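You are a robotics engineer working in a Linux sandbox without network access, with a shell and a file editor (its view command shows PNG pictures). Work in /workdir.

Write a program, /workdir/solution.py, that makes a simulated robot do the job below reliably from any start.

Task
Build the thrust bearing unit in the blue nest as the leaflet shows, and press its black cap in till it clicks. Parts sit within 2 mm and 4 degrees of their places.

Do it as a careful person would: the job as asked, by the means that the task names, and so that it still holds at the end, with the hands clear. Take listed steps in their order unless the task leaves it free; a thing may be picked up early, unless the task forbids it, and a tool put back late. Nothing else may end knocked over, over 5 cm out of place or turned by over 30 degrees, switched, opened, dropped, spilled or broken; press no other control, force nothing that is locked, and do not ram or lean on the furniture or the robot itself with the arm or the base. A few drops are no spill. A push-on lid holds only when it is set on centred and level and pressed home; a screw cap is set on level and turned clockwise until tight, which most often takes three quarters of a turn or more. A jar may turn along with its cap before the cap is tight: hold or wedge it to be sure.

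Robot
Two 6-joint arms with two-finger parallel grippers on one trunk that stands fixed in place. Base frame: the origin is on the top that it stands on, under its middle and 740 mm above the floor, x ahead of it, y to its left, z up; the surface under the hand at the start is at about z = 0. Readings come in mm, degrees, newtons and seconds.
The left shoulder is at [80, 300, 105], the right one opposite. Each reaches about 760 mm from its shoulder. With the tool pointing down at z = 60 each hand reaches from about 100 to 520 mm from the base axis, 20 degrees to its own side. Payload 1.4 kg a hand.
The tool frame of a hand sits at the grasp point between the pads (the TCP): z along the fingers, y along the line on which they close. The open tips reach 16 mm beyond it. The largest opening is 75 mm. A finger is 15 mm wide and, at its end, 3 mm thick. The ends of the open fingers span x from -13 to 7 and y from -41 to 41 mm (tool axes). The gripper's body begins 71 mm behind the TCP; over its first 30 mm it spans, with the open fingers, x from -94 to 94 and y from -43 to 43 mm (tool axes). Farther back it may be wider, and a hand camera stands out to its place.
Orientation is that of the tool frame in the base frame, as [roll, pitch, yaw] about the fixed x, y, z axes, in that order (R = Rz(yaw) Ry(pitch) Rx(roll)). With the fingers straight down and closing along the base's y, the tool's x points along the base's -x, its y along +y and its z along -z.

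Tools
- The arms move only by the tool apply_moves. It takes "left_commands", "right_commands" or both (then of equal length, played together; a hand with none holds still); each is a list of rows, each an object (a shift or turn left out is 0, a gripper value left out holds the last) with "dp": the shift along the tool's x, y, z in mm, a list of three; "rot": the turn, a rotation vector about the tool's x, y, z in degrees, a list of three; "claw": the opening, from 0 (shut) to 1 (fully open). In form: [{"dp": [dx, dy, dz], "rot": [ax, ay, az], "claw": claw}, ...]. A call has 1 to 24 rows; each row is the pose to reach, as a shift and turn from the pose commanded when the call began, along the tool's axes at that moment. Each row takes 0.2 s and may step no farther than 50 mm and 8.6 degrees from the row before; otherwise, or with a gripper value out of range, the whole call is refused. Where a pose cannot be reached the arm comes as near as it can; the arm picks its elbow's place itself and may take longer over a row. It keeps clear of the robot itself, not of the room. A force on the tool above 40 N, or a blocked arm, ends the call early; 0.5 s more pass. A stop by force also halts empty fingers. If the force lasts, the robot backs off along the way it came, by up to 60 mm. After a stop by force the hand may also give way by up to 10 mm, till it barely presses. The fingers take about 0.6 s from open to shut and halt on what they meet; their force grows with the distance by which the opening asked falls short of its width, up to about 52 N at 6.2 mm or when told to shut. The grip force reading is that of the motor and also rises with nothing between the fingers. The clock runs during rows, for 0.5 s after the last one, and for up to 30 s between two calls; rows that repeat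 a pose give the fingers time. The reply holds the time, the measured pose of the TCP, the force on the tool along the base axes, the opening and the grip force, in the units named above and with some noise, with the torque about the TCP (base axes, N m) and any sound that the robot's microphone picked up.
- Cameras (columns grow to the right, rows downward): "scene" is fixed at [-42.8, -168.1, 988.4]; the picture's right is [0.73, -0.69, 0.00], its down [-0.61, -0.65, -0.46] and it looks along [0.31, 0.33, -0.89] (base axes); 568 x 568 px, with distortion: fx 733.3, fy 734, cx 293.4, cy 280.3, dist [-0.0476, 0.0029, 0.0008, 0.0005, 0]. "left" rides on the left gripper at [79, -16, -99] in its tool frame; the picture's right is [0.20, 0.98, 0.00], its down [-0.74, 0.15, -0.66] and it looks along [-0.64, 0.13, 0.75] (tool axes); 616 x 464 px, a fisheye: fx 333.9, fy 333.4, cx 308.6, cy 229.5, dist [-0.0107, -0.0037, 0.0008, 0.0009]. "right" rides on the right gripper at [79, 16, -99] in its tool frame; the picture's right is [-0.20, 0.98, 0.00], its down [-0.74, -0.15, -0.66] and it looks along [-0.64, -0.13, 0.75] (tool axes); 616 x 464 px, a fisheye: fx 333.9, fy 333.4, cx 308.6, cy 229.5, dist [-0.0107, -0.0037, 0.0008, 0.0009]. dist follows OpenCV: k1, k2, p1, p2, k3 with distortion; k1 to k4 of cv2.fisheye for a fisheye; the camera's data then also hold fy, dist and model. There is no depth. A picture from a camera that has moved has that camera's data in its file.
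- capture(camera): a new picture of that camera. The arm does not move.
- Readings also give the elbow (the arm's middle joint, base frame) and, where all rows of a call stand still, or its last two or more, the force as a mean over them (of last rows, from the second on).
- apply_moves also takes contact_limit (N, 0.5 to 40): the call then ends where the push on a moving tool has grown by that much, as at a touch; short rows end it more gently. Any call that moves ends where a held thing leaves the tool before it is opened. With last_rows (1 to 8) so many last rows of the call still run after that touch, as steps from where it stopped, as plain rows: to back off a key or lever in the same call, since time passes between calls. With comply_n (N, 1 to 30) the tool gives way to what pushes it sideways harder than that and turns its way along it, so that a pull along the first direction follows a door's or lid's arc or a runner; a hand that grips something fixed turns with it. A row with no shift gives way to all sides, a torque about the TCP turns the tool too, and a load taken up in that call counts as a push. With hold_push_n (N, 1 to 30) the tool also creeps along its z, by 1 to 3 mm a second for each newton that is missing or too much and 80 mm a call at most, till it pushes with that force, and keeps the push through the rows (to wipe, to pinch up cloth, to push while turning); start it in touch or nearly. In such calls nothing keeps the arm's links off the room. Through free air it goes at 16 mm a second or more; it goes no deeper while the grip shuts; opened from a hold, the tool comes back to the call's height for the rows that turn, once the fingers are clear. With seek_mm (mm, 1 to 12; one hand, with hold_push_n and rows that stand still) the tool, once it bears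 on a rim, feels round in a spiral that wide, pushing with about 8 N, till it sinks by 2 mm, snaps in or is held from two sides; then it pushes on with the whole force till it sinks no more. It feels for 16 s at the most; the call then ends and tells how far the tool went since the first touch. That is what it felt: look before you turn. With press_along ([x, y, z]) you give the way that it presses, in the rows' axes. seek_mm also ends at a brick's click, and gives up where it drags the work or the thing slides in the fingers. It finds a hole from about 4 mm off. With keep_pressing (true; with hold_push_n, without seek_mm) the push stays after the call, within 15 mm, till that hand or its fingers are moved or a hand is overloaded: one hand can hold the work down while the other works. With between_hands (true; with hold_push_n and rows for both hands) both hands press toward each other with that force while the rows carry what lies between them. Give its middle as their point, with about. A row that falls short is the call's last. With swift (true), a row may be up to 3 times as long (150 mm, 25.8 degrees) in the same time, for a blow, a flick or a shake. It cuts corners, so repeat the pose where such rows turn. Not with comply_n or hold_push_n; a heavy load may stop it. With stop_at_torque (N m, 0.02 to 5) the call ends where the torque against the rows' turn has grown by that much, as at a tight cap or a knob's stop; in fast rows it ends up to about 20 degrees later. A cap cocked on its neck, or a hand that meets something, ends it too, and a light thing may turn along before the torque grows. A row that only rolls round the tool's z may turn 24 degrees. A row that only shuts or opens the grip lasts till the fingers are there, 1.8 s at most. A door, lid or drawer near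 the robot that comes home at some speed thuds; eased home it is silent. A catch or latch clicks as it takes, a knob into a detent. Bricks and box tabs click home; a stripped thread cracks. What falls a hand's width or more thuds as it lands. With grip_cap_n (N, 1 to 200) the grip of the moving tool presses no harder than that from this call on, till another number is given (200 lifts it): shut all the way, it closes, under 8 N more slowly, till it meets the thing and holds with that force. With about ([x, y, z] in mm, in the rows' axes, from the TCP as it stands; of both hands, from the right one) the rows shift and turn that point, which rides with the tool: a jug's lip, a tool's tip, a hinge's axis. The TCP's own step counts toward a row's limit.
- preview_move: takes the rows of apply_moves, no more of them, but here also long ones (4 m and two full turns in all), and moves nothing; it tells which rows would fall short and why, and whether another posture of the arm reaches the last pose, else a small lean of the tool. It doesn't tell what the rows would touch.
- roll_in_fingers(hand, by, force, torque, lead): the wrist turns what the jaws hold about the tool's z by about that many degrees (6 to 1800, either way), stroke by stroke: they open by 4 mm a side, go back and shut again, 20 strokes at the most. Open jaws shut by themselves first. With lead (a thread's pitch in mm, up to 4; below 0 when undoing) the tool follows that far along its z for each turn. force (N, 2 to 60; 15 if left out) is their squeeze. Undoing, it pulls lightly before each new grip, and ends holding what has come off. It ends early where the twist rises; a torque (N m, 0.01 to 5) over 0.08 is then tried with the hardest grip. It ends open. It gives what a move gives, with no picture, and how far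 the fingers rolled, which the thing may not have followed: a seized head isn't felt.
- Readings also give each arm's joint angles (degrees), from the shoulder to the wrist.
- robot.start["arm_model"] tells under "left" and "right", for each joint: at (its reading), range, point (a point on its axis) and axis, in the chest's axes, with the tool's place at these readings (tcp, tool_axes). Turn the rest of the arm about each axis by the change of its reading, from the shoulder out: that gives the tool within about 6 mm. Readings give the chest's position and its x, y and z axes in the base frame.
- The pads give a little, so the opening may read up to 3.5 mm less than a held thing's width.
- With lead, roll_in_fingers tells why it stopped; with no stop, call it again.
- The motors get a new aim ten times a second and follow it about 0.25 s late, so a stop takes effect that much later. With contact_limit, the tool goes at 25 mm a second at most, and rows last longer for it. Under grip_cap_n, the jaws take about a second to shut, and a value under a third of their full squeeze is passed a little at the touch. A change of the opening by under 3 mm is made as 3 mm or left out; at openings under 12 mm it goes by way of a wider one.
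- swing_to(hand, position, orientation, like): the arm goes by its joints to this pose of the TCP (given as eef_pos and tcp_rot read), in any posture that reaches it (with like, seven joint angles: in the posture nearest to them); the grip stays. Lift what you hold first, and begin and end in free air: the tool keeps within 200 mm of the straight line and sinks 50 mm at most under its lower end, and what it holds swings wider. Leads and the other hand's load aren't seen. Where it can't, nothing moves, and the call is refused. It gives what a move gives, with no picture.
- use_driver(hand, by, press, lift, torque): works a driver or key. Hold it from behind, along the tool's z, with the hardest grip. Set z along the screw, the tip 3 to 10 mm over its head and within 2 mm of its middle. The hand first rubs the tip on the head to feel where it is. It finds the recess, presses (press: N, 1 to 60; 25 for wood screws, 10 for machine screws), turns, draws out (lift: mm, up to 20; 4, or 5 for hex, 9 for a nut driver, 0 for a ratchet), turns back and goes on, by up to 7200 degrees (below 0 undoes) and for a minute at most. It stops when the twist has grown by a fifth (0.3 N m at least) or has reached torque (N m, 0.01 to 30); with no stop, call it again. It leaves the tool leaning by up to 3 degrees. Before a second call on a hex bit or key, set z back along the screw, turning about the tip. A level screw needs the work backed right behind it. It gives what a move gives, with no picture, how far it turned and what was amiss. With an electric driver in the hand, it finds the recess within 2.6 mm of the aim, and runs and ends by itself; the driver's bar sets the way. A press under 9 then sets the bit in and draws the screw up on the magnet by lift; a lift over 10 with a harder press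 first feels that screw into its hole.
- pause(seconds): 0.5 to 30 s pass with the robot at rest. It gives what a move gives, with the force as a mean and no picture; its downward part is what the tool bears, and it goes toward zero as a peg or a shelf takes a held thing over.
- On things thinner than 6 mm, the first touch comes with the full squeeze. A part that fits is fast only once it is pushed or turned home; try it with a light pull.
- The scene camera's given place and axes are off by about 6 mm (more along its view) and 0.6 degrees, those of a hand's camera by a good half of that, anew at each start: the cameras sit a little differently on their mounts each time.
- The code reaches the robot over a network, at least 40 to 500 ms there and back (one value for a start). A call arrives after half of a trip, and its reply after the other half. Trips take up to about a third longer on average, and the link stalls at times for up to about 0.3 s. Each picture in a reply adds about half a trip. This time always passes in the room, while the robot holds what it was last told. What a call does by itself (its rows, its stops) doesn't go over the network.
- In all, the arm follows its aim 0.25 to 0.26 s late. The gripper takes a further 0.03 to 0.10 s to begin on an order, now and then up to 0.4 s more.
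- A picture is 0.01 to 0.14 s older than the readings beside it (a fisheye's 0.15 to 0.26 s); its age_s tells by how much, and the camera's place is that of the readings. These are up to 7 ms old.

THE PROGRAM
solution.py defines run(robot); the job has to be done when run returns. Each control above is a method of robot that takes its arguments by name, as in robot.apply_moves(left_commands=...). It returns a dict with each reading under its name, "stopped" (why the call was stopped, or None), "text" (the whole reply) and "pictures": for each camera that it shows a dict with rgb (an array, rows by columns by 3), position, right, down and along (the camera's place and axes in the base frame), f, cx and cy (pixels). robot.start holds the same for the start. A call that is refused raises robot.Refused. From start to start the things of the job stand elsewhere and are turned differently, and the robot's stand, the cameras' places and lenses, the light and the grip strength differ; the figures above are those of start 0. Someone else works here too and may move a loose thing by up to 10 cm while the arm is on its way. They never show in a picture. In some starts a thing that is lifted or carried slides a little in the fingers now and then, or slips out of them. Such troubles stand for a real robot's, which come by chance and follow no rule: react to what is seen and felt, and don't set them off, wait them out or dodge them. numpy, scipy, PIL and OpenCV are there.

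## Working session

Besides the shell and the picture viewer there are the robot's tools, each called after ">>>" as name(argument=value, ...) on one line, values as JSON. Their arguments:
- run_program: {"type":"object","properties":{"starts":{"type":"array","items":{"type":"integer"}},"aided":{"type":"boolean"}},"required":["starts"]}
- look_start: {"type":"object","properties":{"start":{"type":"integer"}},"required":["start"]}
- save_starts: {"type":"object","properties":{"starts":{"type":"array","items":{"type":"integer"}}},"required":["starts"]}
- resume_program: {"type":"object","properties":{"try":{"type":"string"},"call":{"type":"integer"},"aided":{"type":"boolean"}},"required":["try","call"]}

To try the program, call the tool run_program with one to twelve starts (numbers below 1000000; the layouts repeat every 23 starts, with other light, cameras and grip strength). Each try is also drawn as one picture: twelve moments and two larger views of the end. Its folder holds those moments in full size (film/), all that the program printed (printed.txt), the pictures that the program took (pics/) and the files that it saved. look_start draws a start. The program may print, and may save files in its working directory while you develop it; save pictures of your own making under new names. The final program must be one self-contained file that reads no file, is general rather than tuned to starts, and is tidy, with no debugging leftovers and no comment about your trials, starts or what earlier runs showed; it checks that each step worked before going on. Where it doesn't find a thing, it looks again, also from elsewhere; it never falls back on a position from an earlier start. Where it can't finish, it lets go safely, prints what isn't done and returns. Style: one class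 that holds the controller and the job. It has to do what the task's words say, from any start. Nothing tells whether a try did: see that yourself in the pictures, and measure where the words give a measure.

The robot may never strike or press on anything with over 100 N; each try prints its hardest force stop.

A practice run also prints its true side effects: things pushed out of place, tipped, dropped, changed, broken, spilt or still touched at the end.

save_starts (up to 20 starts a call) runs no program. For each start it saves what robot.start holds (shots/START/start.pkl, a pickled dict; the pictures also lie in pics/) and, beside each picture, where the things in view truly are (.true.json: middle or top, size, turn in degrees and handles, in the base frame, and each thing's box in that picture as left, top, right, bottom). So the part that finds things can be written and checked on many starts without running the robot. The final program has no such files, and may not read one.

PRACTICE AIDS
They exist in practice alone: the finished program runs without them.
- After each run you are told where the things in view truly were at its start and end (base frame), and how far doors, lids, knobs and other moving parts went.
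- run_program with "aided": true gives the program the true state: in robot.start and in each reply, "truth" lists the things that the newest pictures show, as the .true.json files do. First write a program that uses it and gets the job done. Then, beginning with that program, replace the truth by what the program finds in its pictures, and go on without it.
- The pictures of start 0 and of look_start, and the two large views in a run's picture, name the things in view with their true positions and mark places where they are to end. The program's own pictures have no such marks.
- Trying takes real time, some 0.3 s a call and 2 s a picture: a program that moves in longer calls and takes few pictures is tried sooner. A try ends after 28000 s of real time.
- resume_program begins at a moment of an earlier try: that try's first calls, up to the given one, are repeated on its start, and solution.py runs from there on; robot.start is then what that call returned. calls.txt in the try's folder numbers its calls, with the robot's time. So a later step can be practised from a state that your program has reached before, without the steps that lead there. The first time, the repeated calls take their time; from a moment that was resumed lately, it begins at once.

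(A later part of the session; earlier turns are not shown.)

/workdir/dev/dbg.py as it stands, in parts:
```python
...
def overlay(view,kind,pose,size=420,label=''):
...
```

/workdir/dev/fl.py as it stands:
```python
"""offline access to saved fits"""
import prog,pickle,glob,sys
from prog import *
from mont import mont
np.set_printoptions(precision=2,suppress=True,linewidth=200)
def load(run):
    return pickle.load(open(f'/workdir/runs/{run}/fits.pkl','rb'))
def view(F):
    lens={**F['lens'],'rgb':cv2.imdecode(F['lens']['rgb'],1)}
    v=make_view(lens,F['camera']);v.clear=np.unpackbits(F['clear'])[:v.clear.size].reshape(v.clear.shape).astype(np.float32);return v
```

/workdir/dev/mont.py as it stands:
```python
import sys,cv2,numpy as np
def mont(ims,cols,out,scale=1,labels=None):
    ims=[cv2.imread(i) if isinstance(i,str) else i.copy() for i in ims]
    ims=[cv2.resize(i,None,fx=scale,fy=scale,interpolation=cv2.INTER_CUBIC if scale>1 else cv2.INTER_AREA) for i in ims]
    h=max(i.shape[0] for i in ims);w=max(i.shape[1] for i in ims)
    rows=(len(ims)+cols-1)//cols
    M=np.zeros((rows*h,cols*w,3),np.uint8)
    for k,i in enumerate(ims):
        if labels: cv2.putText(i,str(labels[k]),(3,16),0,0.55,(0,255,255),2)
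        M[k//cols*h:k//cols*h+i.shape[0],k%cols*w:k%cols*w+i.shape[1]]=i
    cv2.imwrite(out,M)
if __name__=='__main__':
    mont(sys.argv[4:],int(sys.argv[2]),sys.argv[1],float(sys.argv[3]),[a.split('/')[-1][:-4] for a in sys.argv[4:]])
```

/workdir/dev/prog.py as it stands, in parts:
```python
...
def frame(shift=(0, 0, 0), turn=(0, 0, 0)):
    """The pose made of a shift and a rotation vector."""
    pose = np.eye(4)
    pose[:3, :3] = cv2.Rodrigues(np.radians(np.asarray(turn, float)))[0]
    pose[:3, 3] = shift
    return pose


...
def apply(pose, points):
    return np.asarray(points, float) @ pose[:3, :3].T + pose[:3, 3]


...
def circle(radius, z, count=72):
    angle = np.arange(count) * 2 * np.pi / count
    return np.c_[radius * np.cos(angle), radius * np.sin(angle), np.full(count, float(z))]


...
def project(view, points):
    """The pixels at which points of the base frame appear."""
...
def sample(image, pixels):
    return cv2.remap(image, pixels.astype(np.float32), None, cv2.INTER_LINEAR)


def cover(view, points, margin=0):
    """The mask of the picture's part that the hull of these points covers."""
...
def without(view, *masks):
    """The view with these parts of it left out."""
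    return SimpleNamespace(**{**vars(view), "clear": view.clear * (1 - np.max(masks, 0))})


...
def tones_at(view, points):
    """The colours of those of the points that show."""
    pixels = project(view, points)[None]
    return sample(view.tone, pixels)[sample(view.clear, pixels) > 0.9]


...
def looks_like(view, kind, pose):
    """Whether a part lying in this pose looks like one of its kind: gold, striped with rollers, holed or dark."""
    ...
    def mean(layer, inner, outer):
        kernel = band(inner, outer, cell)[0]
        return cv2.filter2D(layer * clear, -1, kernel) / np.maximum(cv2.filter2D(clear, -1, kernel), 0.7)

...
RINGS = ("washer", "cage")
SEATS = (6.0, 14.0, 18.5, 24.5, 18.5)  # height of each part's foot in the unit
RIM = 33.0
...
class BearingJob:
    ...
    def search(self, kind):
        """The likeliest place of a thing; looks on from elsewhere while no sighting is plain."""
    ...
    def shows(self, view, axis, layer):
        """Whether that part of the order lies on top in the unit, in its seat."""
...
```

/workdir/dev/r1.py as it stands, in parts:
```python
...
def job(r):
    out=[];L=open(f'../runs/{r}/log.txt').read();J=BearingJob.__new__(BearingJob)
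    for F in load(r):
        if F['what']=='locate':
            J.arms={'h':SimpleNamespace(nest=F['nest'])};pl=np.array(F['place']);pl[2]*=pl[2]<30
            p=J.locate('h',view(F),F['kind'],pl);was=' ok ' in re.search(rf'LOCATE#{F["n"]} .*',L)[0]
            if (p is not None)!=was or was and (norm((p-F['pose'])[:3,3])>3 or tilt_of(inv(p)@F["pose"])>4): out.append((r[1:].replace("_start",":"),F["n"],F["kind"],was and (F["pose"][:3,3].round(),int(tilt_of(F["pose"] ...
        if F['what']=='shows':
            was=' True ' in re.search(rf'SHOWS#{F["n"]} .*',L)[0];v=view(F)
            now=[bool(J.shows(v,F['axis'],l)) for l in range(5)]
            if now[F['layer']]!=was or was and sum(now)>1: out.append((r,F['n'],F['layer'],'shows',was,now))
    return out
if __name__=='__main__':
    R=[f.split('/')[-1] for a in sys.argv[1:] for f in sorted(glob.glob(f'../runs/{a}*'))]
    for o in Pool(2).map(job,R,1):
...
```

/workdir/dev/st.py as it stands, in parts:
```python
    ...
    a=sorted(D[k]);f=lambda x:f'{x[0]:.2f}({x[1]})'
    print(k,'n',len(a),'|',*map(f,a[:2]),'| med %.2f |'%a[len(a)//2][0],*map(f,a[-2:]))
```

>>> run_program(starts=[300,301,302,303,304,305,306,307,308,309], aided=true)

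```text
start 300: the program ran to its end; ended at 479 s after 360 calls; force stops 0; side effects: none; picture: runs/030_start300/film.png
truly, at the start (base frame, mm): plated bearing cup middle [312.0, 81.0, 14.0], turned -17.0 degrees; bearing washer middle [384.0, 269.0, 24.0], turned -148.0 degrees; roller cage middle [512.0, 350.0, 25.0], turned -148.0 degrees; bearing washer middle [448.0, 310.0, 24.0], turned -148.0 degrees; dust cap middle [66.0, -94.0, 17.0], turned 132.0 degrees; peg board middle [448.0, 310.0, 13.0], turned -148.0 degrees; leaflet middle [508.0, -8.0, 133.0], turned -122.0 degrees
truly, at the end (base frame, mm): plated bearing cup middle [268.0, 156.0, 20.0], turned -18.0 degrees; dust cap middle [268.0, 156.0, 34.0], turned -161.0 degrees; peg board middle [448.0, 310.0, 13.0], turned -148.0 degrees; leaflet middle [508.0, -8.0, 133.0], turned -122.0 degrees
DROP 46 cup at [290.6 113.2  50.5] from nest 42
TROUBLE c48 done=0 test drop
DROP 118 washer at [283.5 155.4  52.7] from nest 19
TROUBLE c120 done=1 test drop
DROP 206 cage at [272.9 153.8  49.5] from nest 9
TROUBLE c208 done=2 test drop
DROP 242 washer at [307.9 164.1  52.6] from nest 45
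TROUBLE c244 done=3 test drop
DROP 300 cap at [258.4 107.7  50.3] from nest 42
TROUBLE c302 done=4 test drop
The unit is built, and its cap has clicked in.
MOVED []
END calls 360 time 478.8 done 5 clicked True

start 301: the program ran to its end; ended at 784 s after 567 calls; force stops 0; side effects: none; picture: runs/030_start301/film.png
truly, at the start (base frame, mm): plated bearing cup middle [253.0, -271.0, 14.0], turned 78.0 degrees; bearing washer middle [277.0, -123.0, 24.0], turned -63.0 degrees; roller cage middle [207.0, 12.0, 25.0], turned -63.0 degrees; bearing washer middle [242.0, -56.0, 24.0], turned -63.0 degrees; dust cap middle [526.0, -468.0, 17.0], turned 177.0 degrees; leaflet middle [586.0, -88.0, 133.0], turned -51.0 degrees; peg board middle [242.0, -56.0, 13.0], turned -63.0 degrees
truly, at the end (base frame, mm): plated bearing cup middle [339.0, -226.0, 20.0], turned 86.0 degrees; dust cap middle [339.0, -226.0, 34.0], turned 167.0 degrees; peg board middle [242.0, -56.0, 13.0], turned -63.0 degrees; leaflet middle [586.0, -88.0, 133.0], turned -51.0 degrees
DROP 41 cup at [ 257.4 -269.2   55.6] from nest 100
TROUBLE c43 done=0 test drop
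DROP 112 washer at [ 303.9 -145.7   53.3] from nest 87
TROUBLE c114 done=1 test drop
DROP 193 cage at [250.5 -15.6  50.9] from nest 228
TROUBLE c195 done=2 test drop
DROP 266 washer at [ 334.5 -175.9   51.6] from nest 47
TROUBLE c268 done=3 test drop
DROP 336 cap at [ 402.2 -257.5   56. ] from nest 66
TROUBLE c338 done=4 test drop
TROUBLE c345 done=4 no cap lies where one seemed to be
TROUBLE c372 done=4 no cap lies where one seemed to be
TROUBLE c398 done=4 no cap lies where one seemed to be
TROUBLE c425 done=4 no cap lies where one seemed to be
TROUBLE c452 done=4 no cap lies where one seemed to be
TROUBLE c498 done=4 there is no room to put the cap in as it is held
SETDOWN c498 right cap
The unit is built, and its cap has clicked in.
MOVED []
END calls 567 time 784.3 done 5 clicked True

start 302: the program ran to its end; ended at 625 s after 458 calls; force stops 0; side effects: none; picture: runs/030_start302/film.png
truly, at the start (base frame, mm): plated bearing cup middle [351.0, -96.0, 14.0], turned -29.0 degrees; bearing washer middle [259.0, 277.0, 24.0], turned -67.0 degrees; roller cage middle [201.0, 418.0, 25.0], turned -67.0 degrees; bearing washer middle [230.0, 348.0, 24.0], turned -67.0 degrees; dust cap middle [357.0, -276.0, 17.0], turned 144.0 degrees; peg board middle [230.0, 348.0, 13.0], turned -67.0 degrees; leaflet middle [516.0, 112.0, 133.0], turned -92.0 degrees
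truly, at the end (base frame, mm): plated bearing cup middle [280.0, 100.0, 20.0], turned -6.0 degrees; dust cap middle [280.0, 100.0, 34.0], turned 170.0 degrees; peg board middle [230.0, 348.0, 13.0], turned -67.0 degrees; leaflet middle [516.0, 112.0, 133.0], turned -92.0 degrees
DROP 46 cup at [340.  -47.   51.3] from nest 175
TROUBLE c48 done=0 test drop
DROP 136 washer at [295.1 162.7  50. ] from nest 61
TROUBLE c138 done=1 test drop
DROP 202 cage at [301.8 162.1  49.7] from nest 63
TROUBLE c204 done=2 test drop
TROUBLE c290 done=3 stopped in row 6 (left hand): the held thing left the tool; the commanded pose is now the measured one
DROP 371 cap at [257.   88.7  53.6] from nest 29
TROUBLE c373 done=4 test drop
The unit is built, and its cap has clicked in.
MOVED []
END calls 458 time 625.0 done 5 clicked True

start 303: the program ran to its end; ended at 455 s after 347 calls; force stops 0; side effects: none; picture: runs/030_start303/film.png
truly, at the start (base frame, mm): plated bearing cup middle [151.0, -27.0, 14.0], turned -116.0 degrees; bearing washer middle [429.0, 221.0, 24.0], turned -150.0 degrees; roller cage middle [560.0, 298.0, 25.0], turned -150.0 degrees; bearing washer middle [495.0, 259.0, 24.0], turned -150.0 degrees; dust cap middle [339.0, 120.0, 17.0], turned 78.0 degrees; peg board middle [495.0, 259.0, 13.0], turned -150.0 degrees; leaflet middle [525.0, -3.0, 133.0], turned -136.0 degrees
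truly, at the end (base frame, mm): plated bearing cup middle [269.0, 156.0, 20.0], turned -83.0 degrees; dust cap middle [269.0, 156.0, 34.0], turned 22.0 degrees; peg board middle [495.0, 259.0, 13.0], turned -150.0 degrees; leaflet middle [525.0, -3.0, 133.0], turned -136.0 degrees
DROP 42 cup at [268.5 148.6  49.2] from nest 2
TROUBLE c44 done=0 test drop
DROP 82 washer at [316.3 158.7  50.7] from nest 52
TROUBLE c84 done=1 test drop
DROP 245 washer at [290.1 152.3  52.1] from nest 25
TROUBLE c247 done=3 test drop
TROUBLE c258 done=3 the washer is not where it was expected
The unit is built, and its cap has clicked in.
MOVED []
END calls 347 time 454.9 done 5 clicked True

start 304: the program ran to its end; ended at 483 s after 358 calls; force stops 0; side effects: none; picture: runs/030_start304/film.png
truly, at the start (base frame, mm): plated bearing cup middle [399.0, -179.0, 14.0], turned -79.0 degrees; bearing washer middle [276.0, -42.0, 24.0], turned -24.0 degrees; roller cage middle [137.0, 20.0, 25.0], turned -24.0 degrees; bearing washer middle [207.0, -11.0, 24.0], turned -24.0 degrees; dust cap middle [572.0, -323.0, 17.0], turned 140.0 degrees; leaflet middle [517.0, 4.0, 133.0], turned -55.0 degrees; peg board middle [207.0, -11.0, 13.0], turned -24.0 degrees
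truly, at the end (base frame, mm): plated bearing cup middle [268.0, -155.0, 20.0], turned -62.0 degrees; dust cap middle [268.0, -155.0, 34.0], turned -153.0 degrees; peg board middle [207.0, -11.0, 13.0], turned -24.0 degrees; leaflet middle [517.0, 4.0, 133.0], turned -55.0 degrees
DROP 130 cage at [ 255.6 -110.7   50.3] from nest 45
TROUBLE c132 done=2 test drop
DROP 193 washer at [ 261.5 -111.4   50. ] from nest 43
TROUBLE c195 done=3 test drop
DROP 288 cap at [ 563.4 -310.9   46.7] from nest 335
TROUBLE c290 done=4 test drop
The unit is built, and its cap has clicked in.
MOVED []
END calls 358 time 482.2 done 5 clicked True

start 305: the program ran to its end; ended at 633 s after 496 calls; force stops 0; side effects: none; picture: runs/030_start305/film.png
truly, at the start (base frame, mm): plated bearing cup middle [353.0, -63.0, 14.0], turned 133.0 degrees; bearing washer middle [322.0, 179.0, 24.0], turned -69.0 degrees; roller cage middle [268.0, 321.0, 25.0], turned -69.0 degrees; bearing washer middle [295.0, 250.0, 24.0], turned -69.0 degrees; dust cap middle [283.0, -259.0, 17.0], turned -136.0 degrees; peg board middle [295.0, 250.0, 13.0], turned -69.0 degrees; leaflet middle [582.0, 45.0, 133.0], turned -70.0 degrees
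truly, at the end (base frame, mm): plated bearing cup middle [280.0, 50.0, 20.0], turned 133.0 degrees; dust cap middle [280.0, 50.0, 34.0], turned -176.0 degrees; peg board middle [295.0, 250.0, 13.0], turned -69.0 degrees; leaflet middle [582.0, 45.0, 133.0], turned -70.0 degrees
TROUBLE c46 done=0 stopped in row 6 (right hand): the held thing left the tool; the commanded pose is now the measured one
DROP 68 cup at [288.9  57.7  55.2] from nest 4
TROUBLE c70 done=0 test drop
DROP 141 washer at [298.2  78.   45.5] from nest 30
TROUBLE c143 done=1 test drop
DROP 210 cage at [298.2  89.7  51.6] from nest 42
TROUBLE c212 done=2 test drop
TROUBLE c285 done=3 stopped in row 5 (left hand): the held thing left the tool; the commanded pose is now the measured one
TROUBLE c309 done=3 stopped in row 7 (left hand): the held thing left the tool; the commanded pose is now the measured one
DROP 378 cap at [313.2 -13.6  56.2] from nest 79
TROUBLE c380 done=4 test drop
TROUBLE c400 done=4 there is no room to put the cap in as it is held
SETDOWN c400 right cap
TROUBLE c425 done=4 there is no room to put the cap in as it is held
SETDOWN c425 right cap
The unit is built, and its cap has clicked in.
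MOVED []
END calls 496 time 633.1 done 5 clicked True

start 306: the program ran to its end; ended at 673 s after 561 calls; force stops 0; side effects: none; picture: runs/030_start306/film.png
truly, at the start (base frame, mm): plated bearing cup middle [181.0, -77.0, 14.0], turned 141.0 degrees; bearing washer middle [144.0, 61.0, 24.0], turned -117.0 degrees; roller cage middle [213.0, 196.0, 25.0], turned -117.0 degrees; bearing washer middle [179.0, 129.0, 24.0], turned -117.0 degrees; dust cap middle [288.0, -188.0, 17.0], turned -40.0 degrees; leaflet middle [597.0, -121.0, 133.0], turned -106.0 degrees; peg board middle [179.0, 129.0, 13.0], turned -117.0 degrees
truly, at the end (base frame, mm): plated bearing cup middle [280.0, -100.0, 20.0], turned 164.0 degrees; bearing washer middle [280.0, -100.0, 27.0], turned -73.0 degrees; roller cage middle [280.0, -101.0, 22.0], turned -99.0 degrees; dust cap middle [280.0, -100.0, 34.0], turned 8.0 degrees; peg board middle [179.0, 128.0, 13.0], turned -117.0 degrees; leaflet middle [597.0, -121.0, 133.0], turned -106.0 degrees
TROUBLE c29 done=0 the cup is not where it was expected
TROUBLE c49 done=0 stopped in row 5 (right hand): the held thing left the tool; the commanded pose is now the measured one
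DROP 79 cup at [ 144.8 -114.2   54.6] from nest 140
TROUBLE c81 done=0 test drop
DROP 179 washer at [233.3 -64.3  56.4] from nest 67
TROUBLE c181 done=1 test drop
TROUBLE c218 done=1 the washer is not where it was expected
DROP 294 cage at [216.6 192.1  52.4] from nest 309
TROUBLE c296 done=2 test drop
DROP 404 washer at [243.2 -48.2  58.6] from nest 56
TROUBLE c406 done=3 test drop
TROUBLE c430 done=3 the fingers missed the washer
DROP 489 cap at [ 288.9 -164.    52.4] from nest 73
TROUBLE c491 done=4 test drop
TROUBLE c498 done=4 no cap lies where one seemed to be
The unit is built, and its cap has clicked in.
MOVED []
END calls 561 time 672.3 done 5 clicked True

start 307: the program ran to its end; ended at 628 s after 386 calls; force stops 0; side effects: none; picture: runs/030_start307/film.png
truly, at the start (base frame, mm): plated bearing cup middle [211.0, -171.0, 14.0], turned -120.0 degrees; bearing washer middle [378.0, 142.0, 24.0], turned -69.0 degrees; roller cage middle [324.0, 284.0, 25.0], turned -69.0 degrees; bearing washer middle [351.0, 213.0, 24.0], turned -69.0 degrees; dust cap middle [384.0, -50.0, 17.0], turned 62.0 degrees; peg board middle [351.0, 213.0, 13.0], turned -69.0 degrees; leaflet middle [567.0, 96.0, 133.0], turned -92.0 degrees
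truly, at the end (base frame, mm): plated bearing cup middle [280.0, 100.0, 20.0], turned -99.0 degrees; dust cap middle [280.0, 100.0, 34.0], turned -99.0 degrees; peg board middle [351.0, 213.0, 13.0], turned -69.0 degrees; leaflet middle [567.0, 96.0, 133.0], turned -92.0 degrees
TROUBLE c76 done=1 stopped in row 7 (left hand): the held thing left the tool; the commanded pose is now the measured one
TROUBLE c97 done=1 stopped in row 7 (left hand): the held thing left the tool; the commanded pose is now the measured one
DROP 143 washer at [295.6  96.6  51.8] from nest 10
TROUBLE c145 done=1 test drop
DROP 173 cage at [327.1 278.   52. ] from nest 183
TROUBLE c175 done=2 test drop
DROP 268 cap at [386.5 -51.   47.2] from nest 178
TROUBLE c270 done=4 test drop
TROUBLE c291 done=4 there is no room to put the cap in as it is held
SETDOWN c291 right cap
TROUBLE c322 done=4 there is no room to put the cap in as it is held
SETDOWN c322 right cap
The unit is built, and its cap has clicked in.
MOVED []
END calls 386 time 627.0 done 5 clicked True

start 308: the program ran to its end; ended at 741 s after 434 calls; force stops 0; side effects: none; picture: runs/030_start308/film.png
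truly, at the start (base frame, mm): plated bearing cup middle [394.0, 142.0, 14.0], turned -124.0 degrees; bearing washer middle [435.0, 372.0, 24.0], turned -165.0 degrees; roller cage middle [582.0, 410.0, 25.0], turned -165.0 degrees; bearing washer middle [509.0, 391.0, 24.0], turned -165.0 degrees; dust cap middle [119.0, -26.0, 17.0], turned 106.0 degrees; leaflet middle [479.0, -19.0, 133.0], turned -138.0 degrees; peg board middle [509.0, 391.0, 13.0], turned -165.0 degrees
truly, at the end (base frame, mm): plated bearing cup middle [339.0, 226.0, 20.0], turned -120.0 degrees; dust cap middle [339.0, 226.0, 34.0], turned 174.0 degrees; leaflet middle [479.0, -19.0, 133.0], turned -138.0 degrees; peg board middle [509.0, 391.0, 13.0], turned -165.0 degrees
DROP 91 washer at [383.2 271.7  51.6] from nest 60
TROUBLE c93 done=1 test drop
DROP 177 cage at [573.8 394.4  47.8] from nest 285
TROUBLE c179 done=2 test drop
DROP 251 washer at [349.9 232.1  50.6] from nest 9
TROUBLE c253 done=3 test drop
DROP 321 cap at [181.4  -5.   52.1] from nest 284
TROUBLE c323 done=4 test drop
TROUBLE c349 done=4 there is no room to put the cap in as it is held
SETDOWN c349 left cap
TROUBLE c373 done=4 there is no room to put the cap in as it is held
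SETDOWN c373 left cap
The unit is built, and its cap has clicked in.
MOVED []
END calls 434 time 740.1 done 5 clicked True

start 309: the program ran to its end; ended at 603 s after 433 calls; force stops 0; side effects: none; picture: runs/030_start309/film.png
truly, at the start (base frame, mm): plated bearing cup middle [206.0, -210.0, 14.0], turned 174.0 degrees; bearing washer middle [366.0, 138.0, 24.0], turned -62.0 degrees; roller cage middle [295.0, 272.0, 25.0], turned -62.0 degrees; bearing washer middle [331.0, 205.0, 24.0], turned -62.0 degrees; dust cap middle [332.0, -177.0, 17.0], turned 162.0 degrees; peg board middle [331.0, 205.0, 13.0], turned -62.0 degrees; leaflet middle [588.0, -10.0, 133.0], turned -88.0 degrees
truly, at the end (base frame, mm): plated bearing cup middle [280.0, 0.0, 20.0], turned -150.0 degrees; bearing washer middle [280.0, 0.0, 27.0], turned -14.0 degrees; roller cage middle [280.0, 0.0, 22.0], turned 158.0 degrees; bearing washer middle [280.0, 0.0, 16.0], turned -97.0 degrees; dust cap middle [280.0, 0.0, 34.0], turned 5.0 degrees; peg board middle [331.0, 205.0, 13.0], turned -62.0 degrees
DROP 82 washer at [290.9  20.8  50. ] from nest 21
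TROUBLE c84 done=1 test drop
DROP 160 cage at [290.5  25.7  51.3] from nest 27
TROUBLE c162 done=2 test drop
DROP 219 washer at [348.   98.2  45.6] from nest 119
TROUBLE c221 done=3 test drop
DROP 305 cap at [308.2 -62.6  51.9] from nest 63
TROUBLE c307 done=4 test drop
TROUBLE c314 done=4 no cap lies where one seemed to be
TROUBLE c333 done=4 there is no room to put the cap in as it is held
SETDOWN c333 right cap
TROUBLE c357 done=4 there is no room to put the cap in as it is held
SETDOWN c357 right cap
The unit is built, and its cap has clicked in.
MOVED []
END calls 433 time 602.8 done 5 clicked True
```

```bash
cd /workdir/dev; awk '/DROP 336/,0' ../runs/030_start301/log.txt | grep -E "SEARCH|LOCATE|PLAN.*take" | cut -c1-180; echo; grep -hE "LOCATE|DROP" ../runs/030_start306/log.txt | tail -5| cut -c1-180; grep -hE "LOCATE|DROP" ../runs/030_start309/log.txt | tail -9| cut -c1-180; python3 - <<'E'
import glob,re,numpy as np
for f in sorted(glob.glob('../runs/0[23][90]_*/log.txt')):
    L=open(f).read().split('\n');o=[]
    for i,l in enumerate(L):
        if 'FORCE' in l:
            F=np.array(re.search(r'\[(.*?)\]',l)[1].split(),float);nx=next((m for m in L[i:] if 'FORCE' not in m and '!call' not in m),'')
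            if not nx.startswith('PUSH'): o.append((round(float(np.linalg.norm(F))),l.split()[0]))
    print(f[8:20],sorted(o)[::-1][:5], sorted({re.sub(r'[\d.]+','',x) for l in L for x in re.findall(r"heard[^']*",l)}))
E
```

```text
LOCATE#172 c342 cap NONE sup 0.64 at [ 335.4 -220.8   45.3] tilt [12.9 -0.6] tone -0.30 0.05 0.15 place [ 345.7 -220.6    0.8]
PLAN c343 take the cap right [ 401.6 -257.1   38.5] lean 0 0 twist 0 cost 10 strain 0 previews 1
LOCATE#173 c345 cap NONE sup 0.77 at [ 350.  -215.6  -15.1] tilt [ -8.3 -11.6] tone -0.11 0.03 0.16 place [ 399.1 -257.4    0. ]
SEARCH c368 cap [121.   -8.5   0. ]
PLAN c369 take the cap right [121.5  -6.1  38.5] lean 0 0 twist 0 cost 9 strain 0 previews 1
LOCATE#190 c372 cap NONE sup 0.34 at [185.9  44.   15.3] tilt [ -1.8 -37.2] tone -0.87 -0.01 0.19 place [121.   -8.5   0. ]
SEARCH c395 cap [ 292. -169.    0.]
PLAN c396 take the cap right [ 294.2 -167.8   38.5] lean 0 0 twist 0 cost 9 strain 0 previews 1
LOCATE#207 c398 cap NONE sup 0.33 at [ 275.4 -136.1   23.8] tilt [-14.4   7. ] tone -1.09 -0.02 0.17 place [ 292. -169.    0.]
SEARCH c421 cap [215.5  54.5   0. ]
PLAN c422 take the cap right [216.1  55.9  38.6] lean 4 4 twist 0 cost 12 strain 0 previews 1
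LOCATE#224 c425 cap NONE sup 0.42 at [238.3 -39.  -18.6] tilt [-3.5  0.4] tone -0.41 -0.02 0.20 place [215.5  54.5   0. ]
SEARCH c448 cap [223.   8.   0.]
PLAN c449 take the cap right [224.2  10.2  38.5] lean 0 0 twist 0 cost 10 strain 0 previews 1
LOCATE#241 c452 cap NONE sup 0.42 at [212.7  27.9  42. ] tilt [-35.8  23.3] tone -0.88 -0.03 0.19 place [223.   8.   0.]
SEARCH c475 cap [ 520. -292.    0.]
PLAN c476 take the cap right [ 519.6 -292.    38.7] lean 12 12 twist 0 cost 22 strain 0 previews 1
LOCATE#258 c478 cap ok sup 0.68 at [ 534.  -310.2   34.4] tilt [-30.1  22. ] tone -1.22 0.02 0.15 place [ 520. -292.    0.]
PLAN c479 take the cap right [ 519.4 -300.3   33.5] lean 39 -100 twist -140 cost 319 strain 0 previews 1
LOCATE#267 c509 cap NONE sup 0.61 at [ 335.2 -221.2   46. ] tilt [12.2 -0.2] tone -0.27 0.04 0.15 place [ 346.  -221.     0.9]
PLAN c510 take the cap right [ 352.6 -384.9   38.5] lean 0 0 twist 0 cost 10 strain 0 previews 1
LOCATE#268 c512 cap ok sup 0.81 at [ 351.6 -421.2    1. ] tilt [-2.5  2.1] tone -0.61 0.02 0.17 place [ 350.2 -384.2    0. ]
PLAN c513 take the cap right [ 352.2 -420.7   39.6] lean 3 0 twist 0 cost 10 strain 0 previews 1

LOCATE#201 c471 cap ok sup 0.72 at [ 290.1 -183.    -0.5] tilt [-0.5 -1.4] tone -0.88 0.00 0.18 place [ 289.  -188.5    0. ]
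DROP 489 cap at [ 288.9 -164.    52.4] from nest 73
LOCATE#210 c495 cap NONE sup 0.58 at [279.3 -96.   47. ] tilt [-2.2 10.3] tone -0.14 0.04 0.19 place [280.2 -92.9   1.6]
LOCATE#211 c498 cap NONE sup 0.00 at [ 288.8 -165.     0. ] tilt [0. 0.] tone -0.09 -0.01 -0.00 place [ 288.8 -165.     0. ]
LOCATE#218 c506 cap ok sup 0.81 at [ 292.  -356.2   -1.1] tilt [-0.7 -0.2] tone -0.95 0.02 0.16 place [ 292.  -353.5    0. ]
LOCATE#142 c290 cap ok sup 0.80 at [ 328.7 -179.3   -2.2] tilt [ 3.2 -0.5] tone -0.93 0.01 0.18 place [ 329.5 -184.     0. ]
DROP 305 cap at [308.2 -62.6  51.9] from nest 63
LOCATE#151 c311 cap NONE sup 0.58 at [276.9  -9.4  38.5] tilt [7.5 8.3] tone -0.22 0.08 0.18 place [278.1  -7.    1. ]
LOCATE#152 c314 cap NONE sup 0.00 at [308.1 -63.4   0. ] tilt [0. 0.] tone -0.22 -0.01 0.00 place [308.1 -63.4   0. ]
LOCATE#159 c322 cap ok sup 0.76 at [429.5 -79.6  29. ] tilt [-1.1  0.8] tone -0.91 0.03 0.19 place [425.5 -83.5   0. ]
LOCATE#167 c343 cap NONE sup 0.58 at [276.8  -9.1  38.6] tilt [7.6 8.3] tone -0.21 0.06 0.19 place [278.1  -6.8   1.2]
LOCATE#168 c346 cap ok sup 0.63 at [ 320.8 -130.6   28.4] tilt [-32.3 -26.4] tone -1.03 0.03 0.19 place [ 314.6 -140.     0. ]
LOCATE#176 c368 cap NONE sup 0.58 at [267.5 -18.4  52.3] tilt [18.6 21.2] tone -0.26 0.09 0.18 place [278.1  -6.4   1.3]
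LOCATE#177 c374 cap ok sup 0.81 at [ 159.5 -159.3   -0.1] tilt [3.7 0.4] tone -0.88 0.01 0.19 place [ 175.2 -175.5    0. ]Traceback (most recent call last):
  File "<stdin>", line 6, in <module>
ValueError: could not convert string to float: '0.3,'
```

```bash
cd /workdir/dev; cat > fo.py <<'E'
import glob,re,sys,numpy as np
for f in [f for a in sys.argv[1:] for f in sorted(glob.glob(f'../runs/{a}_*/log.txt'))]:
    L=open(f).read().split('\n');o=[];p=0
    for i,l in enumerate(L):
        if 'FORCE' in l:
            F=np.array(re.search(r'\[(.*?)\]',l)[1].split(','),float);nx=next((m for m in L[i:] if 'FORCE' not in m and '!call' not in m),'')
            if not nx.startswith('PUSH'): o.append((round(float(np.linalg.norm(F))),l.split()[0]))
            else: p=max(p,round(float(np.linalg.norm(F))))
    print(f[8:21],'push',p,sorted(o)[::-1][:4], sorted({re.sub(r'[\d.]+','',x) for l in L for x in re.findall(r"heard[^']*",l)}))
E
python3 fo.py 029 030; grep -h "jaws (0,) 5[3-9]" ../runs/030*/log.txt | awk '{print $4}' | sort -n | tr '\n' ' '; python3 st.py 030
```

```text
029_start207/ push 20 [] ['heard: snap']
029_start208/ push 22 [] ['heard: snap']
029_start211/ push 20 [] ['heard: snap']
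029_start213/ push 17 [] ['heard: snap']
029_start217/ push 16 [] ['heard: snap']
030_start300/ push 19 [] ['heard: snap']
030_start301/ push 20 [] ['heard: snap']
030_start302/ push 21 [] ['heard: snap']
030_start303/ push 20 [] ['heard: snap']
030_start304/ push 18 [] ['heard: snap']
030_start305/ push 22 [] ['heard: snap']
030_start306/ push 24 [] ['heard: snap']
030_start307/ push 0 [] ['heard: snap']
030_start308/ push 16 [] ['heard: snap']
030_start309/ push 21 [] ['heard: snap']
55.2 55.4 55.5 55.5 55.6 55.6 55.6 55.8 55.9 58.8 58.9 58.9 58.9 59.0 59.1 59.1 59.2 59.2 59.2 59.2 59.2 59.2 59.2 59.3 59.3 59.4 fit cage n 123 | 0.59(030:302#97) 0.62(030:302#95) | med 0.76 | 0.85(030:302#107) 0.85(030:308#77)
fit cap n 162 | 0.53(030:305#199) 0.54(030:307#140) | med 0.73 | 0.82(030:309#146) 0.84(030:309#147)
fit cup n 111 | 0.05(030:306#15) 0.48(030:304#19) | med 0.76 | 0.88(030:305#25) 0.89(030:305#16)
fit nest n 571 | 0.52(030:302#183) 0.55(030:302#181) | med 0.83 | 0.90(030:304#148) 0.90(030:304#149)
fit washer n 267 | 0.34(030:303#122) 0.41(030:306#78) | med 0.77 | 0.86(030:308#110) 0.86(030:308#111)
glide miss n 1173 | 0.10(030:300#121) 0.10(030:305#195) | med 1.91 | 10.53(030:301#407) 11.66(030:303#170)
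glide strain n 1173 | 0.00(030:300#102) 0.00(030:300#105) | med 0.00 | 42.00(030:308#336) 44.00(030:308#347)
held tip cage n 46 | -0.70(030:308) -0.60(030:300) | med 0.40 | 1.90(030:302) 2.10(030:302)
held tip washer n 96 | -2.40(030:307) -1.10(030:300) | med 0.50 | 4.60(030:308) 4.90(030:308)
leaf raw n 10 | 6.39(030:307) 7.09(030:308) | med 16.38 | 22.14(030:301) 27.15(030:303)
leaf shifted n 10 | 4.97(030:309) 6.72(030:307) | med 11.87 | 14.24(030:306) 16.05(030:303)
locate cage NONE sup n 4 | 0.56(030:306#123) 0.67(030:301#102) | med 0.68 | 0.68(030:307#83) 0.70(030:308#83)
locate cage ok sup n 22 | 0.68(030:309#85) 0.69(030:302#101) | med 0.78 | 0.87(030:307#85) 0.90(030:306#125)
locate cap NONE sup n 23 | 0.00(030:306#211) 0.00(030:309#152) | med 0.58 | 0.64(030:308#154) 0.77(030:301#173)
locate cap ok sup n 30 | 0.59(030:307#149) 0.60(030:300#142) | med 0.73 | 0.81(030:306#218) 0.81(030:309#177)
locate cup NONE sup n 5 | 0.00(030:302#24) 0.00(030:306#29) | med 0.00 | 0.48(030:305#23) 0.97(030:301#23)
locate cup ok sup n 20 | 0.65(030:306#31) 0.71(030:301#24) | med 0.83 | 0.88(030:305#15) 0.88(030:305#24)
locate tilt n 134 | 0.50(030:304#106) 0.71(030:301#137) | med 2.64 | 41.04(030:308#165) 41.72(030:309#168)
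locate washer NONE sup n 2 | 0.60(030:306#74) 0.63(030:305#135) | med 0.63 | 0.60(030:306#74) 0.63(030:305#135)
locate washer ok sup n 62 | 0.50(030:306#168) 0.51(030:303#118) | med 0.79 | 0.87(030:301#128) 0.89(030:300#48)
locate z n 134 | -4.30(030:302#139) -4.20(030:302#137) | med 19.30 | 40.60(030:306#179) 40.90(030:306#167)
previews n 468 | 1.00(030:300#101) 1.00(030:300#104) | med 1.00 | 25.00(030:306#211) 29.00(030:306#114)
push n 10 | 15.00(030:307) 20.00(030:308) | med 25.00 | 25.00(030:309) 30.00(030:306)
rel F n 47 | 0.62(030:300#332) 0.66(030:308#293) | med 3.77 | 6.86(030:303#135) 8.13(030:304#166)
rel cap x n 10 | -2.40(030:301#540) -2.00(030:302#429) | med -0.20 | 0.10(030:307#361) 1.10(030:309#403)
rel cap y n 10 | -1.00(030:308#409) -0.40(030:309#403) | med 0.40 | 0.50(030:304#330) 0.60(030:300#332)
rel cap z n 10 | -12.80(030:301#540) -11.70(030:306#532) | med -11.00 | -10.50(030:309#403) -8.50(030:307#361)
rel cup x n 9 | -2.00(030:301#77) -1.20(030:302#101) | med -0.60 | 0.20(030:309#49) 0.30(030:308#56)
rel cup y n 9 | -1.20(030:306#148) -0.30(030:301#77) | med 0.00 | 0.60(030:305#114) 1.00(030:300#89)
rel cup z n 9 | -9.40(030:302#101) -9.10(030:304#63) | med -8.60 | -4.00(030:307#50) -1.50(030:309#49)
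rel ring x n 28 | -0.86(030:301#300) -0.84(030:308#146) | med -0.20 | 0.65(030:302#257) 0.81(030:303#199)
rel ring y n 28 | -1.10(030:303#199) -1.00(030:309#128) | med 0.00 | 0.80(030:301#149) 1.00(030:304#103)
rel ring z n 28 | -4.10(030:308#146) -1.90(030:301#149) | med -0.40 | 1.10(030:306#261) 1.50(030:304#166)
settle calls n 171 | 0.00(030:301#552) 0.00(030:302#443) | med 3.00 | 8.00(030:309#253) 8.00(030:309#262)
shows 0 False sup n 7 | 0.18(030:302#23) 0.18(030:306#39) | med 0.23 | 0.25(030:300#22) 0.25(030:305#22)
shows 0 True sup n 17 | 0.62(030:302#65) 0.62(030:306#58) | med 0.74 | 0.78(030:304#35) 0.80(030:303#22)
shows 0 True z n 17 | -1.10(030:300#41) -1.10(030:304#35) | med -0.70 | -0.30(030:302#65) -0.30(030:307#47)
shows 1 False sup n 10 | 0.23(030:309#43) 0.31(030:306#73) | med 0.46 | 0.52(030:307#55) 0.59(030:307#45)
shows 1 True pale n 15 | 0.09(030:306#107) 0.09(030:306#124) | med 0.14 | 0.16(030:305#84) 0.16(030:308#67)
shows 1 True sup n 15 | 0.78(030:303#59) 0.83(030:301#79) | med 0.86 | 0.89(030:301#103) 0.89(030:307#84)
shows 1 True z n 15 | -1.40(030:306#107) -1.10(030:303#59) | med -0.70 | -0.30(030:307#84) -0.10(030:307#67)
shows 2 False sup n 8 | 0.84(030:302#100) 0.84(030:306#122) | med 0.88 | 0.91(030:305#100) 0.92(030:301#101)
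shows 2 True sup n 16 | 0.46(030:300#96) 0.61(030:302#121) | med 0.69 | 0.72(030:304#105) 0.74(030:309#116)
shows 2 True z n 16 | -2.00(030:303#94) -1.90(030:300#96) | med -0.40 | -0.20(030:309#99) -0.10(030:304#105)
shows 3 False sup n 11 | 0.25(030:306#178) 0.28(030:303#117) | med 0.35 | 0.59(030:305#134) 0.62(030:309#114)
shows 3 True sup n 10 | 0.75(030:303#137) 0.84(030:300#127) | med 0.92 | 0.94(030:309#135) 0.95(030:301#156)
shows 3 True z n 10 | -0.60(030:300#127) -0.60(030:302#154) | med -0.40 | -0.20(030:305#171) -0.10(030:303#137)
shows 4 False sup n 18 | 0.26(030:302#169) 0.37(030:307#137) | med 0.41 | 0.47(030:300#141) 0.48(030:306#209)
shows 4 True light n 20 | -1.25(030:303#160) -1.22(030:303#165) | med -0.99 | -0.87(030:306#240) -0.76(030:302#195)
shows 4 True sup n 20 | 0.60(030:302#190) 0.61(030:303#160) | med 0.68 | 0.74(030:301#290) 0.74(030:309#201)
shows 4 True z n 20 | -1.60(030:302#195) -1.60(030:305#231) | med -1.10 | -0.00(030:309#196) 0.30(030:305#226)
shows tilt n 78 | 0.00(030:302#138) 0.10(030:301#60) | med 0.40 | 1.10(030:303#59) 1.20(030:302#190)
shows xy n 78 | 0.00(030:308#48) 0.10(030:301#60) | med 0.32 | 0.76(030:300#96) 0.92(030:302#190)
```

```bash
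cd /workdir/dev; grep -hE "SHOWS.* 2 cage True" ../runs/0{24,29,30}*/log.txt | cut -c1-100 | sort -k7 | head -12; python3 - <<'E'
from fl import *
from dbg import overlay
ims=[]
for r,n in(('030_start300',96),('030_start303',94),('030_start302',121),('030_start309',116)):
    F=[f for f in load(r) if f['n']==n][0];v=view(F);ims.append(np.vstack([overlay(v,'cage',F['pose'],450,'fit %.2f'%F['s']),overlay(v,'cage',F['axis']@frame((0,0,18.2)),450,'seat')]))
cv2.imwrite('v.png',np.hstack(ims))
E
```

```text
SHOWS#96 c213 2 cage True sup 0.46 [-0.7 -0.3 -1.9] tilt 0.6 tone -0.84 0.56 0.13
SHOWS#113 c233 2 cage True sup 0.57 [ 0.  -0.4 -0.6] tilt 0.3 tone -0.74 0.55 0.14
SHOWS#92 c195 2 cage True sup 0.58 [ 0.1 -0.5 -0.8] tilt 1.0 tone -0.82 0.53 0.15
SHOWS#133 c279 2 cage True sup 0.60 [ 0.2 -0.5 -0.1] tilt 0.7 tone -0.42 0.54 0.17
SHOWS#121 c263 2 cage True sup 0.61 [-0.2 -0.2 -0.4] tilt 0.2 tone -0.24 0.48 0.17
SHOWS#106 c211 2 cage True sup 0.61 [-0.2 -0.4 -0.6] tilt 0.5 tone -0.51 0.54 0.16
SHOWS#77 c182 2 cage True sup 0.63 [-0.4  0.  -1.3] tilt 0.5 tone -0.77 0.57 0.14
SHOWS#94 c205 2 cage True sup 0.63 [-0.5 -0.2 -2. ] tilt 0.4 tone -0.78 0.49 0.13
SHOWS#147 c314 2 cage True sup 0.64 [-0.1 -0.3 -0.4] tilt 0.4 tone -0.48 0.53 0.16
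SHOWS#123 c246 2 cage True sup 0.64 [-0.1 -0.4 -0.4] tilt 0.7 tone -0.50 0.56 0.15
SHOWS#116 c244 2 cage True sup 0.66 [ 0.2 -0.5 -0.2] tilt 0.4 tone -0.41 0.51 0.16
SHOWS#168 c344 2 cage True sup 0.66 [-0.3 -0.  -1.7] tilt 0.1 tone -0.71 0.53 0.14
```

View /workdir/dev/v.png

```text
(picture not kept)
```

```bash
cd /workdir/dev; awk '/SHOWS#96/,0' ../runs/030_start300/log.txt | grep -E "SHOWS|DROP|COAX" | cut -c1-90; cat > w4.py <<'E'
from fl import *
import re
R=[f.split('/')[-1] for a in sys.argv[1:] for f in sorted(glob.glob(f'../runs/{a}*'))]
O=[]
for r in R:
    L=open(f'../runs/{r}/log.txt').read()
    for F in load(r):
        if F['what']=='shows' and F['kind'] in RINGS:
            v=view(F);ax=F['axis'];was=' True ' in re.search(rf'SHOWS#{F["n"]} .*',L)[0]
            mouth = without(v, 1 - cover(v, apply(ax, circle(25, RIM)), -3))
            if not looks_like(mouth,F['kind'],F['pose']): continue
            def gold(P):
                l,w,p=tones_at(v,apply(ax,P)).T;return (w-4*p>0.7).mean()
            e=inv(ax@frame((0,0,SEATS[F['layer']])))@F['pose']
            O.append((F['layer'],was,round(float(F['s']),2),round(gold(circle(27.6,RIM)),2),round(e[2,3],1),r[1:].replace('_start',':'),F['n']))
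for layer in(1,2,3):
    T=[o for o in O if o[:2]==(layer,True)];N=[o for o in O if o[:2]==(layer,False)]
    f=lambda X:' '.join('(%.2f rim %.2f z%.1f %s#%d)'%o[2:] for o in X)
    print(layer,'true',len(T),f(sorted(T)[:4]),'\n   lowrim',f(sorted(T,key=lambda o:o[3])[:4]),'\n   false',len(N),f(sorted(N)[::-1][:10]))
E
python3 w4.py 018 024 025 027 029 030
```

```text
SHOWS#96 c213 2 cage True sup 0.46 [-0.7 -0.3 -1.9] tilt 0.6 tone -0.84 0.56 0.13
DROP 242 washer at [307.9 164.1  52.6] from nest 45
SHOWS#111 c249 3 washer False sup 0.40 [0.3 1.1 2. ] tilt 0.5 tone -0.28 0.77 0.14
SHOWS#127 c278 3 washer True sup 0.84 [ 0.1  0.2 -0.6] tilt 0.5 tone -0.40 0.05 0.18
DROP 300 cap at [258.4 107.7  50.3] from nest 42
SHOWS#141 c306 4 cap False sup 0.47 [-0.9  0.2 -1.5] tilt 1.9 tone -0.40 0.05 0.18
SHOWS#157 c338 4 cap True sup 0.62 [-0.7 -0.2 -1.1] tilt 0.4 tone -1.20 0.02 0.18
SHOWS#162 c357 4 cap True sup 0.67 [-0.6 -0.  -1.4] tilt 0.2 tone -1.16 0.02 0.18
1 true 61 (0.50 rim 0.79 z-0.9 25:207#223) (0.53 rim 0.82 z-0.9 25:207#88) (0.54 rim 0.81 z-0.3 25:207#150) (0.56 rim 0.78 z-0.8 25:207#96) 
   lowrim (0.80 rim 0.72 z-1.6 18:21#46) (0.83 rim 0.74 z-0.5 18:41#51) (0.56 rim 0.78 z-0.8 25:207#96) (0.50 rim 0.79 z-0.9 25:207#223) 
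   false 0 
2 true 59 (0.46 rim 0.69 z-1.9 30:300#96) (0.52 rim 1.00 z-0.6 25:211#98) (0.57 rim 1.00 z-1.5 25:216#120) (0.57 rim 1.00 z-0.6 29:211#113) 
   lowrim (0.91 rim 0.69 z-0.5 18:41#79) (0.46 rim 0.69 z-1.9 30:300#96) (0.73 rim 0.72 z-0.9 18:21#66) (0.71 rim 0.89 z-1.0 30:306#151) 
   false 12 (0.55 rim 0.83 z-4.1 25:207#78) (0.54 rim 0.83 z-4.1 25:207#268) (0.53 rim 0.83 z-4.0 25:207#252) (0.51 rim 0.81 z-3.6 25:207#148) (0.51 rim 0.76 z-4.1 29:207#86) (0.49 rim 0.81 z-3.9 25:207#205) (0.48 rim 0.78 z-4.1 25:207#94) (0.47 rim 0.79 z-4.2 29:207#81) (0.45 rim 0.83 z-3.5 25:207#293) (0.42 rim 0.81 z-4.0 25:207#285)
3 true 41 (0.73 rim 1.00 z-0.6 24:234#95) (0.75 rim 1.00 z-0.2 25:208#162) (0.75 rim 1.00 z-0.1 30:303#137) (0.77 rim 1.00 z-0.6 25:214#173) 
   lowrim (0.90 rim 0.79 z0.0 18:41#99) (0.87 rim 0.90 z-0.6 18:21#87) (0.90 rim 0.99 z-0.6 24:16#88) (0.96 rim 1.00 z-0.3 18:10#94) 
   false 0 
```

```bash
cd /workdir/dev; cat > w5.py <<'E'
from fl import *
import re,collections
R=[f.split('/')[-1] for a in sys.argv[1:] for f in sorted(glob.glob(f'../runs/{a}*'))]
O=collections.defaultdict(list)
def beat(view,pose):
    pixels=project(view,apply(pose,[circle(20,5,120)]));warm,shows=sample(view.tone,pixels)[0,:,1],sample(view.clear,pixels)[0]>.9
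    wave=(warm-warm[shows].mean())*shows;S=abs(np.fft.rfft(wave))[10:21]
    return S.max()/(norm(wave)*np.sqrt(shows.sum()/2)+1e-6),10+S.argmax(),2*S.max()/shows.sum()
for r in R:
    L=open(f'../runs/{r}/log.txt').read()
    for F in load(r):
        if F['what'] in('shows','locate') and F['kind'] in RINGS and F['s']>.4:
            v=view(F);line=re.search(rf'{F["what"].upper()}#{F["n"]} .*',L)[0];was=' True ' in line or ' ok ' in line
            if F['what']=='shows': v = without(v, 1 - cover(v, apply(F['axis'], circle(25, RIM)), -3))
            O[F['what'],F['kind'],was].append((*beat(v,F['pose']),r[1:].replace('_start',':'),F['n']))
for k,X in sorted(O.items()):
    X.sort();f=lambda X:' '.join('(%.2f k%d a%.2f %s#%d)'%o for o in X);print(k,len(X),'med %.2f'%X[len(X)//2][0],'\n  lo',f(X[:(14 if k[0]=='locate' else 5) if k[1:]==('cage',True) else 0]),'\n  hi',f(X[-4:]))
E
python3 w5.py 018 024 025 027 029 030
```

```text
('locate', 'cage', False) 12 med 0.06 
  lo  
  hi (0.08 k10 a0.04 24:80#80) (0.54 k13 a0.32 25:207#95) (0.58 k13 a0.35 25:207#290) (0.62 k14 a0.34 25:207#149)
('locate', 'cage', True) 99 med 0.97 
  lo (0.20 k10 a0.11 25:207#206) (0.21 k10 a0.12 25:207#270) (0.22 k10 a0.12 25:207#207) (0.25 k10 a0.14 25:207#269) (0.31 k17 a0.17 25:207#246) (0.36 k16 a0.20 25:207#261) (0.40 k11 a0.24 25:207#173) (0.44 k13 a0.30 25:207#253) (0.46 k12 a0.25 25:207#79) (0.51 k15 a0.23 29:208#103) (0.53 k13 a0.32 25:207#278) (0.53 k13 a0.31 25:207#294) (0.54 k15 a0.28 25:207#286) (0.57 k13 a0.32 25:207#214) 
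  hi (0.98 k15 a0.56 25:207#89) (0.98 k15 a0.57 30:308#85) (0.99 k15 a0.54 29:207#87) (0.99 k15 a0.52 27:1004#67)
('locate', 'washer', False) 16 med 0.45 
  lo  
  hi (0.61 k17 a0.30 29:217#122) (0.65 k17 a0.29 27:1004#98) (0.70 k15 a0.42 29:211#112) (0.70 k16 a0.27 25:212#100)
('locate', 'washer', True) 185 med 0.12 
  lo  
  hi (0.35 k19 a0.00 18:22#85) (0.36 k13 a0.15 29:213#132) (0.51 k17 a0.24 30:306#179) (0.54 k17 a0.25 30:306#167)
('shows', 'cage', False) 35 med 0.19 
  lo  
  hi (0.27 k14 a0.15 29:207#86) (0.28 k10 a0.18 25:207#221) (0.32 k11 a0.10 25:214#98) (0.33 k13 a0.19 29:207#81)
('shows', 'cage', True) 59 med 0.96 
  lo (0.39 k11 a0.18 30:300#96) (0.74 k15 a0.42 24:234#77) (0.75 k16 a0.43 18:27#83) (0.80 k16 a0.45 25:208#141) (0.81 k16 a0.49 25:211#78) 
  hi (0.99 k15 a0.52 25:210#110) (0.99 k15 a0.54 29:207#91) (0.99 k15 a0.54 24:80#95) (0.99 k15 a0.54 30:305#120)
('shows', 'washer', False) 24 med 0.18 
  lo  
  hi (0.95 k15 a0.50 27:1004#97) (0.96 k15 a0.52 30:305#134) (0.97 k15 a0.53 30:309#114) (0.97 k15 a0.51 29:217#121)
('shows', 'washer', True) 102 med 0.08 
  lo  
  hi (0.20 k19 a0.00 29:207#115) (0.21 k13 a0.12 25:207#96) (0.21 k13 a0.13 25:207#150) (0.23 k13 a0.14 25:207#223)
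```

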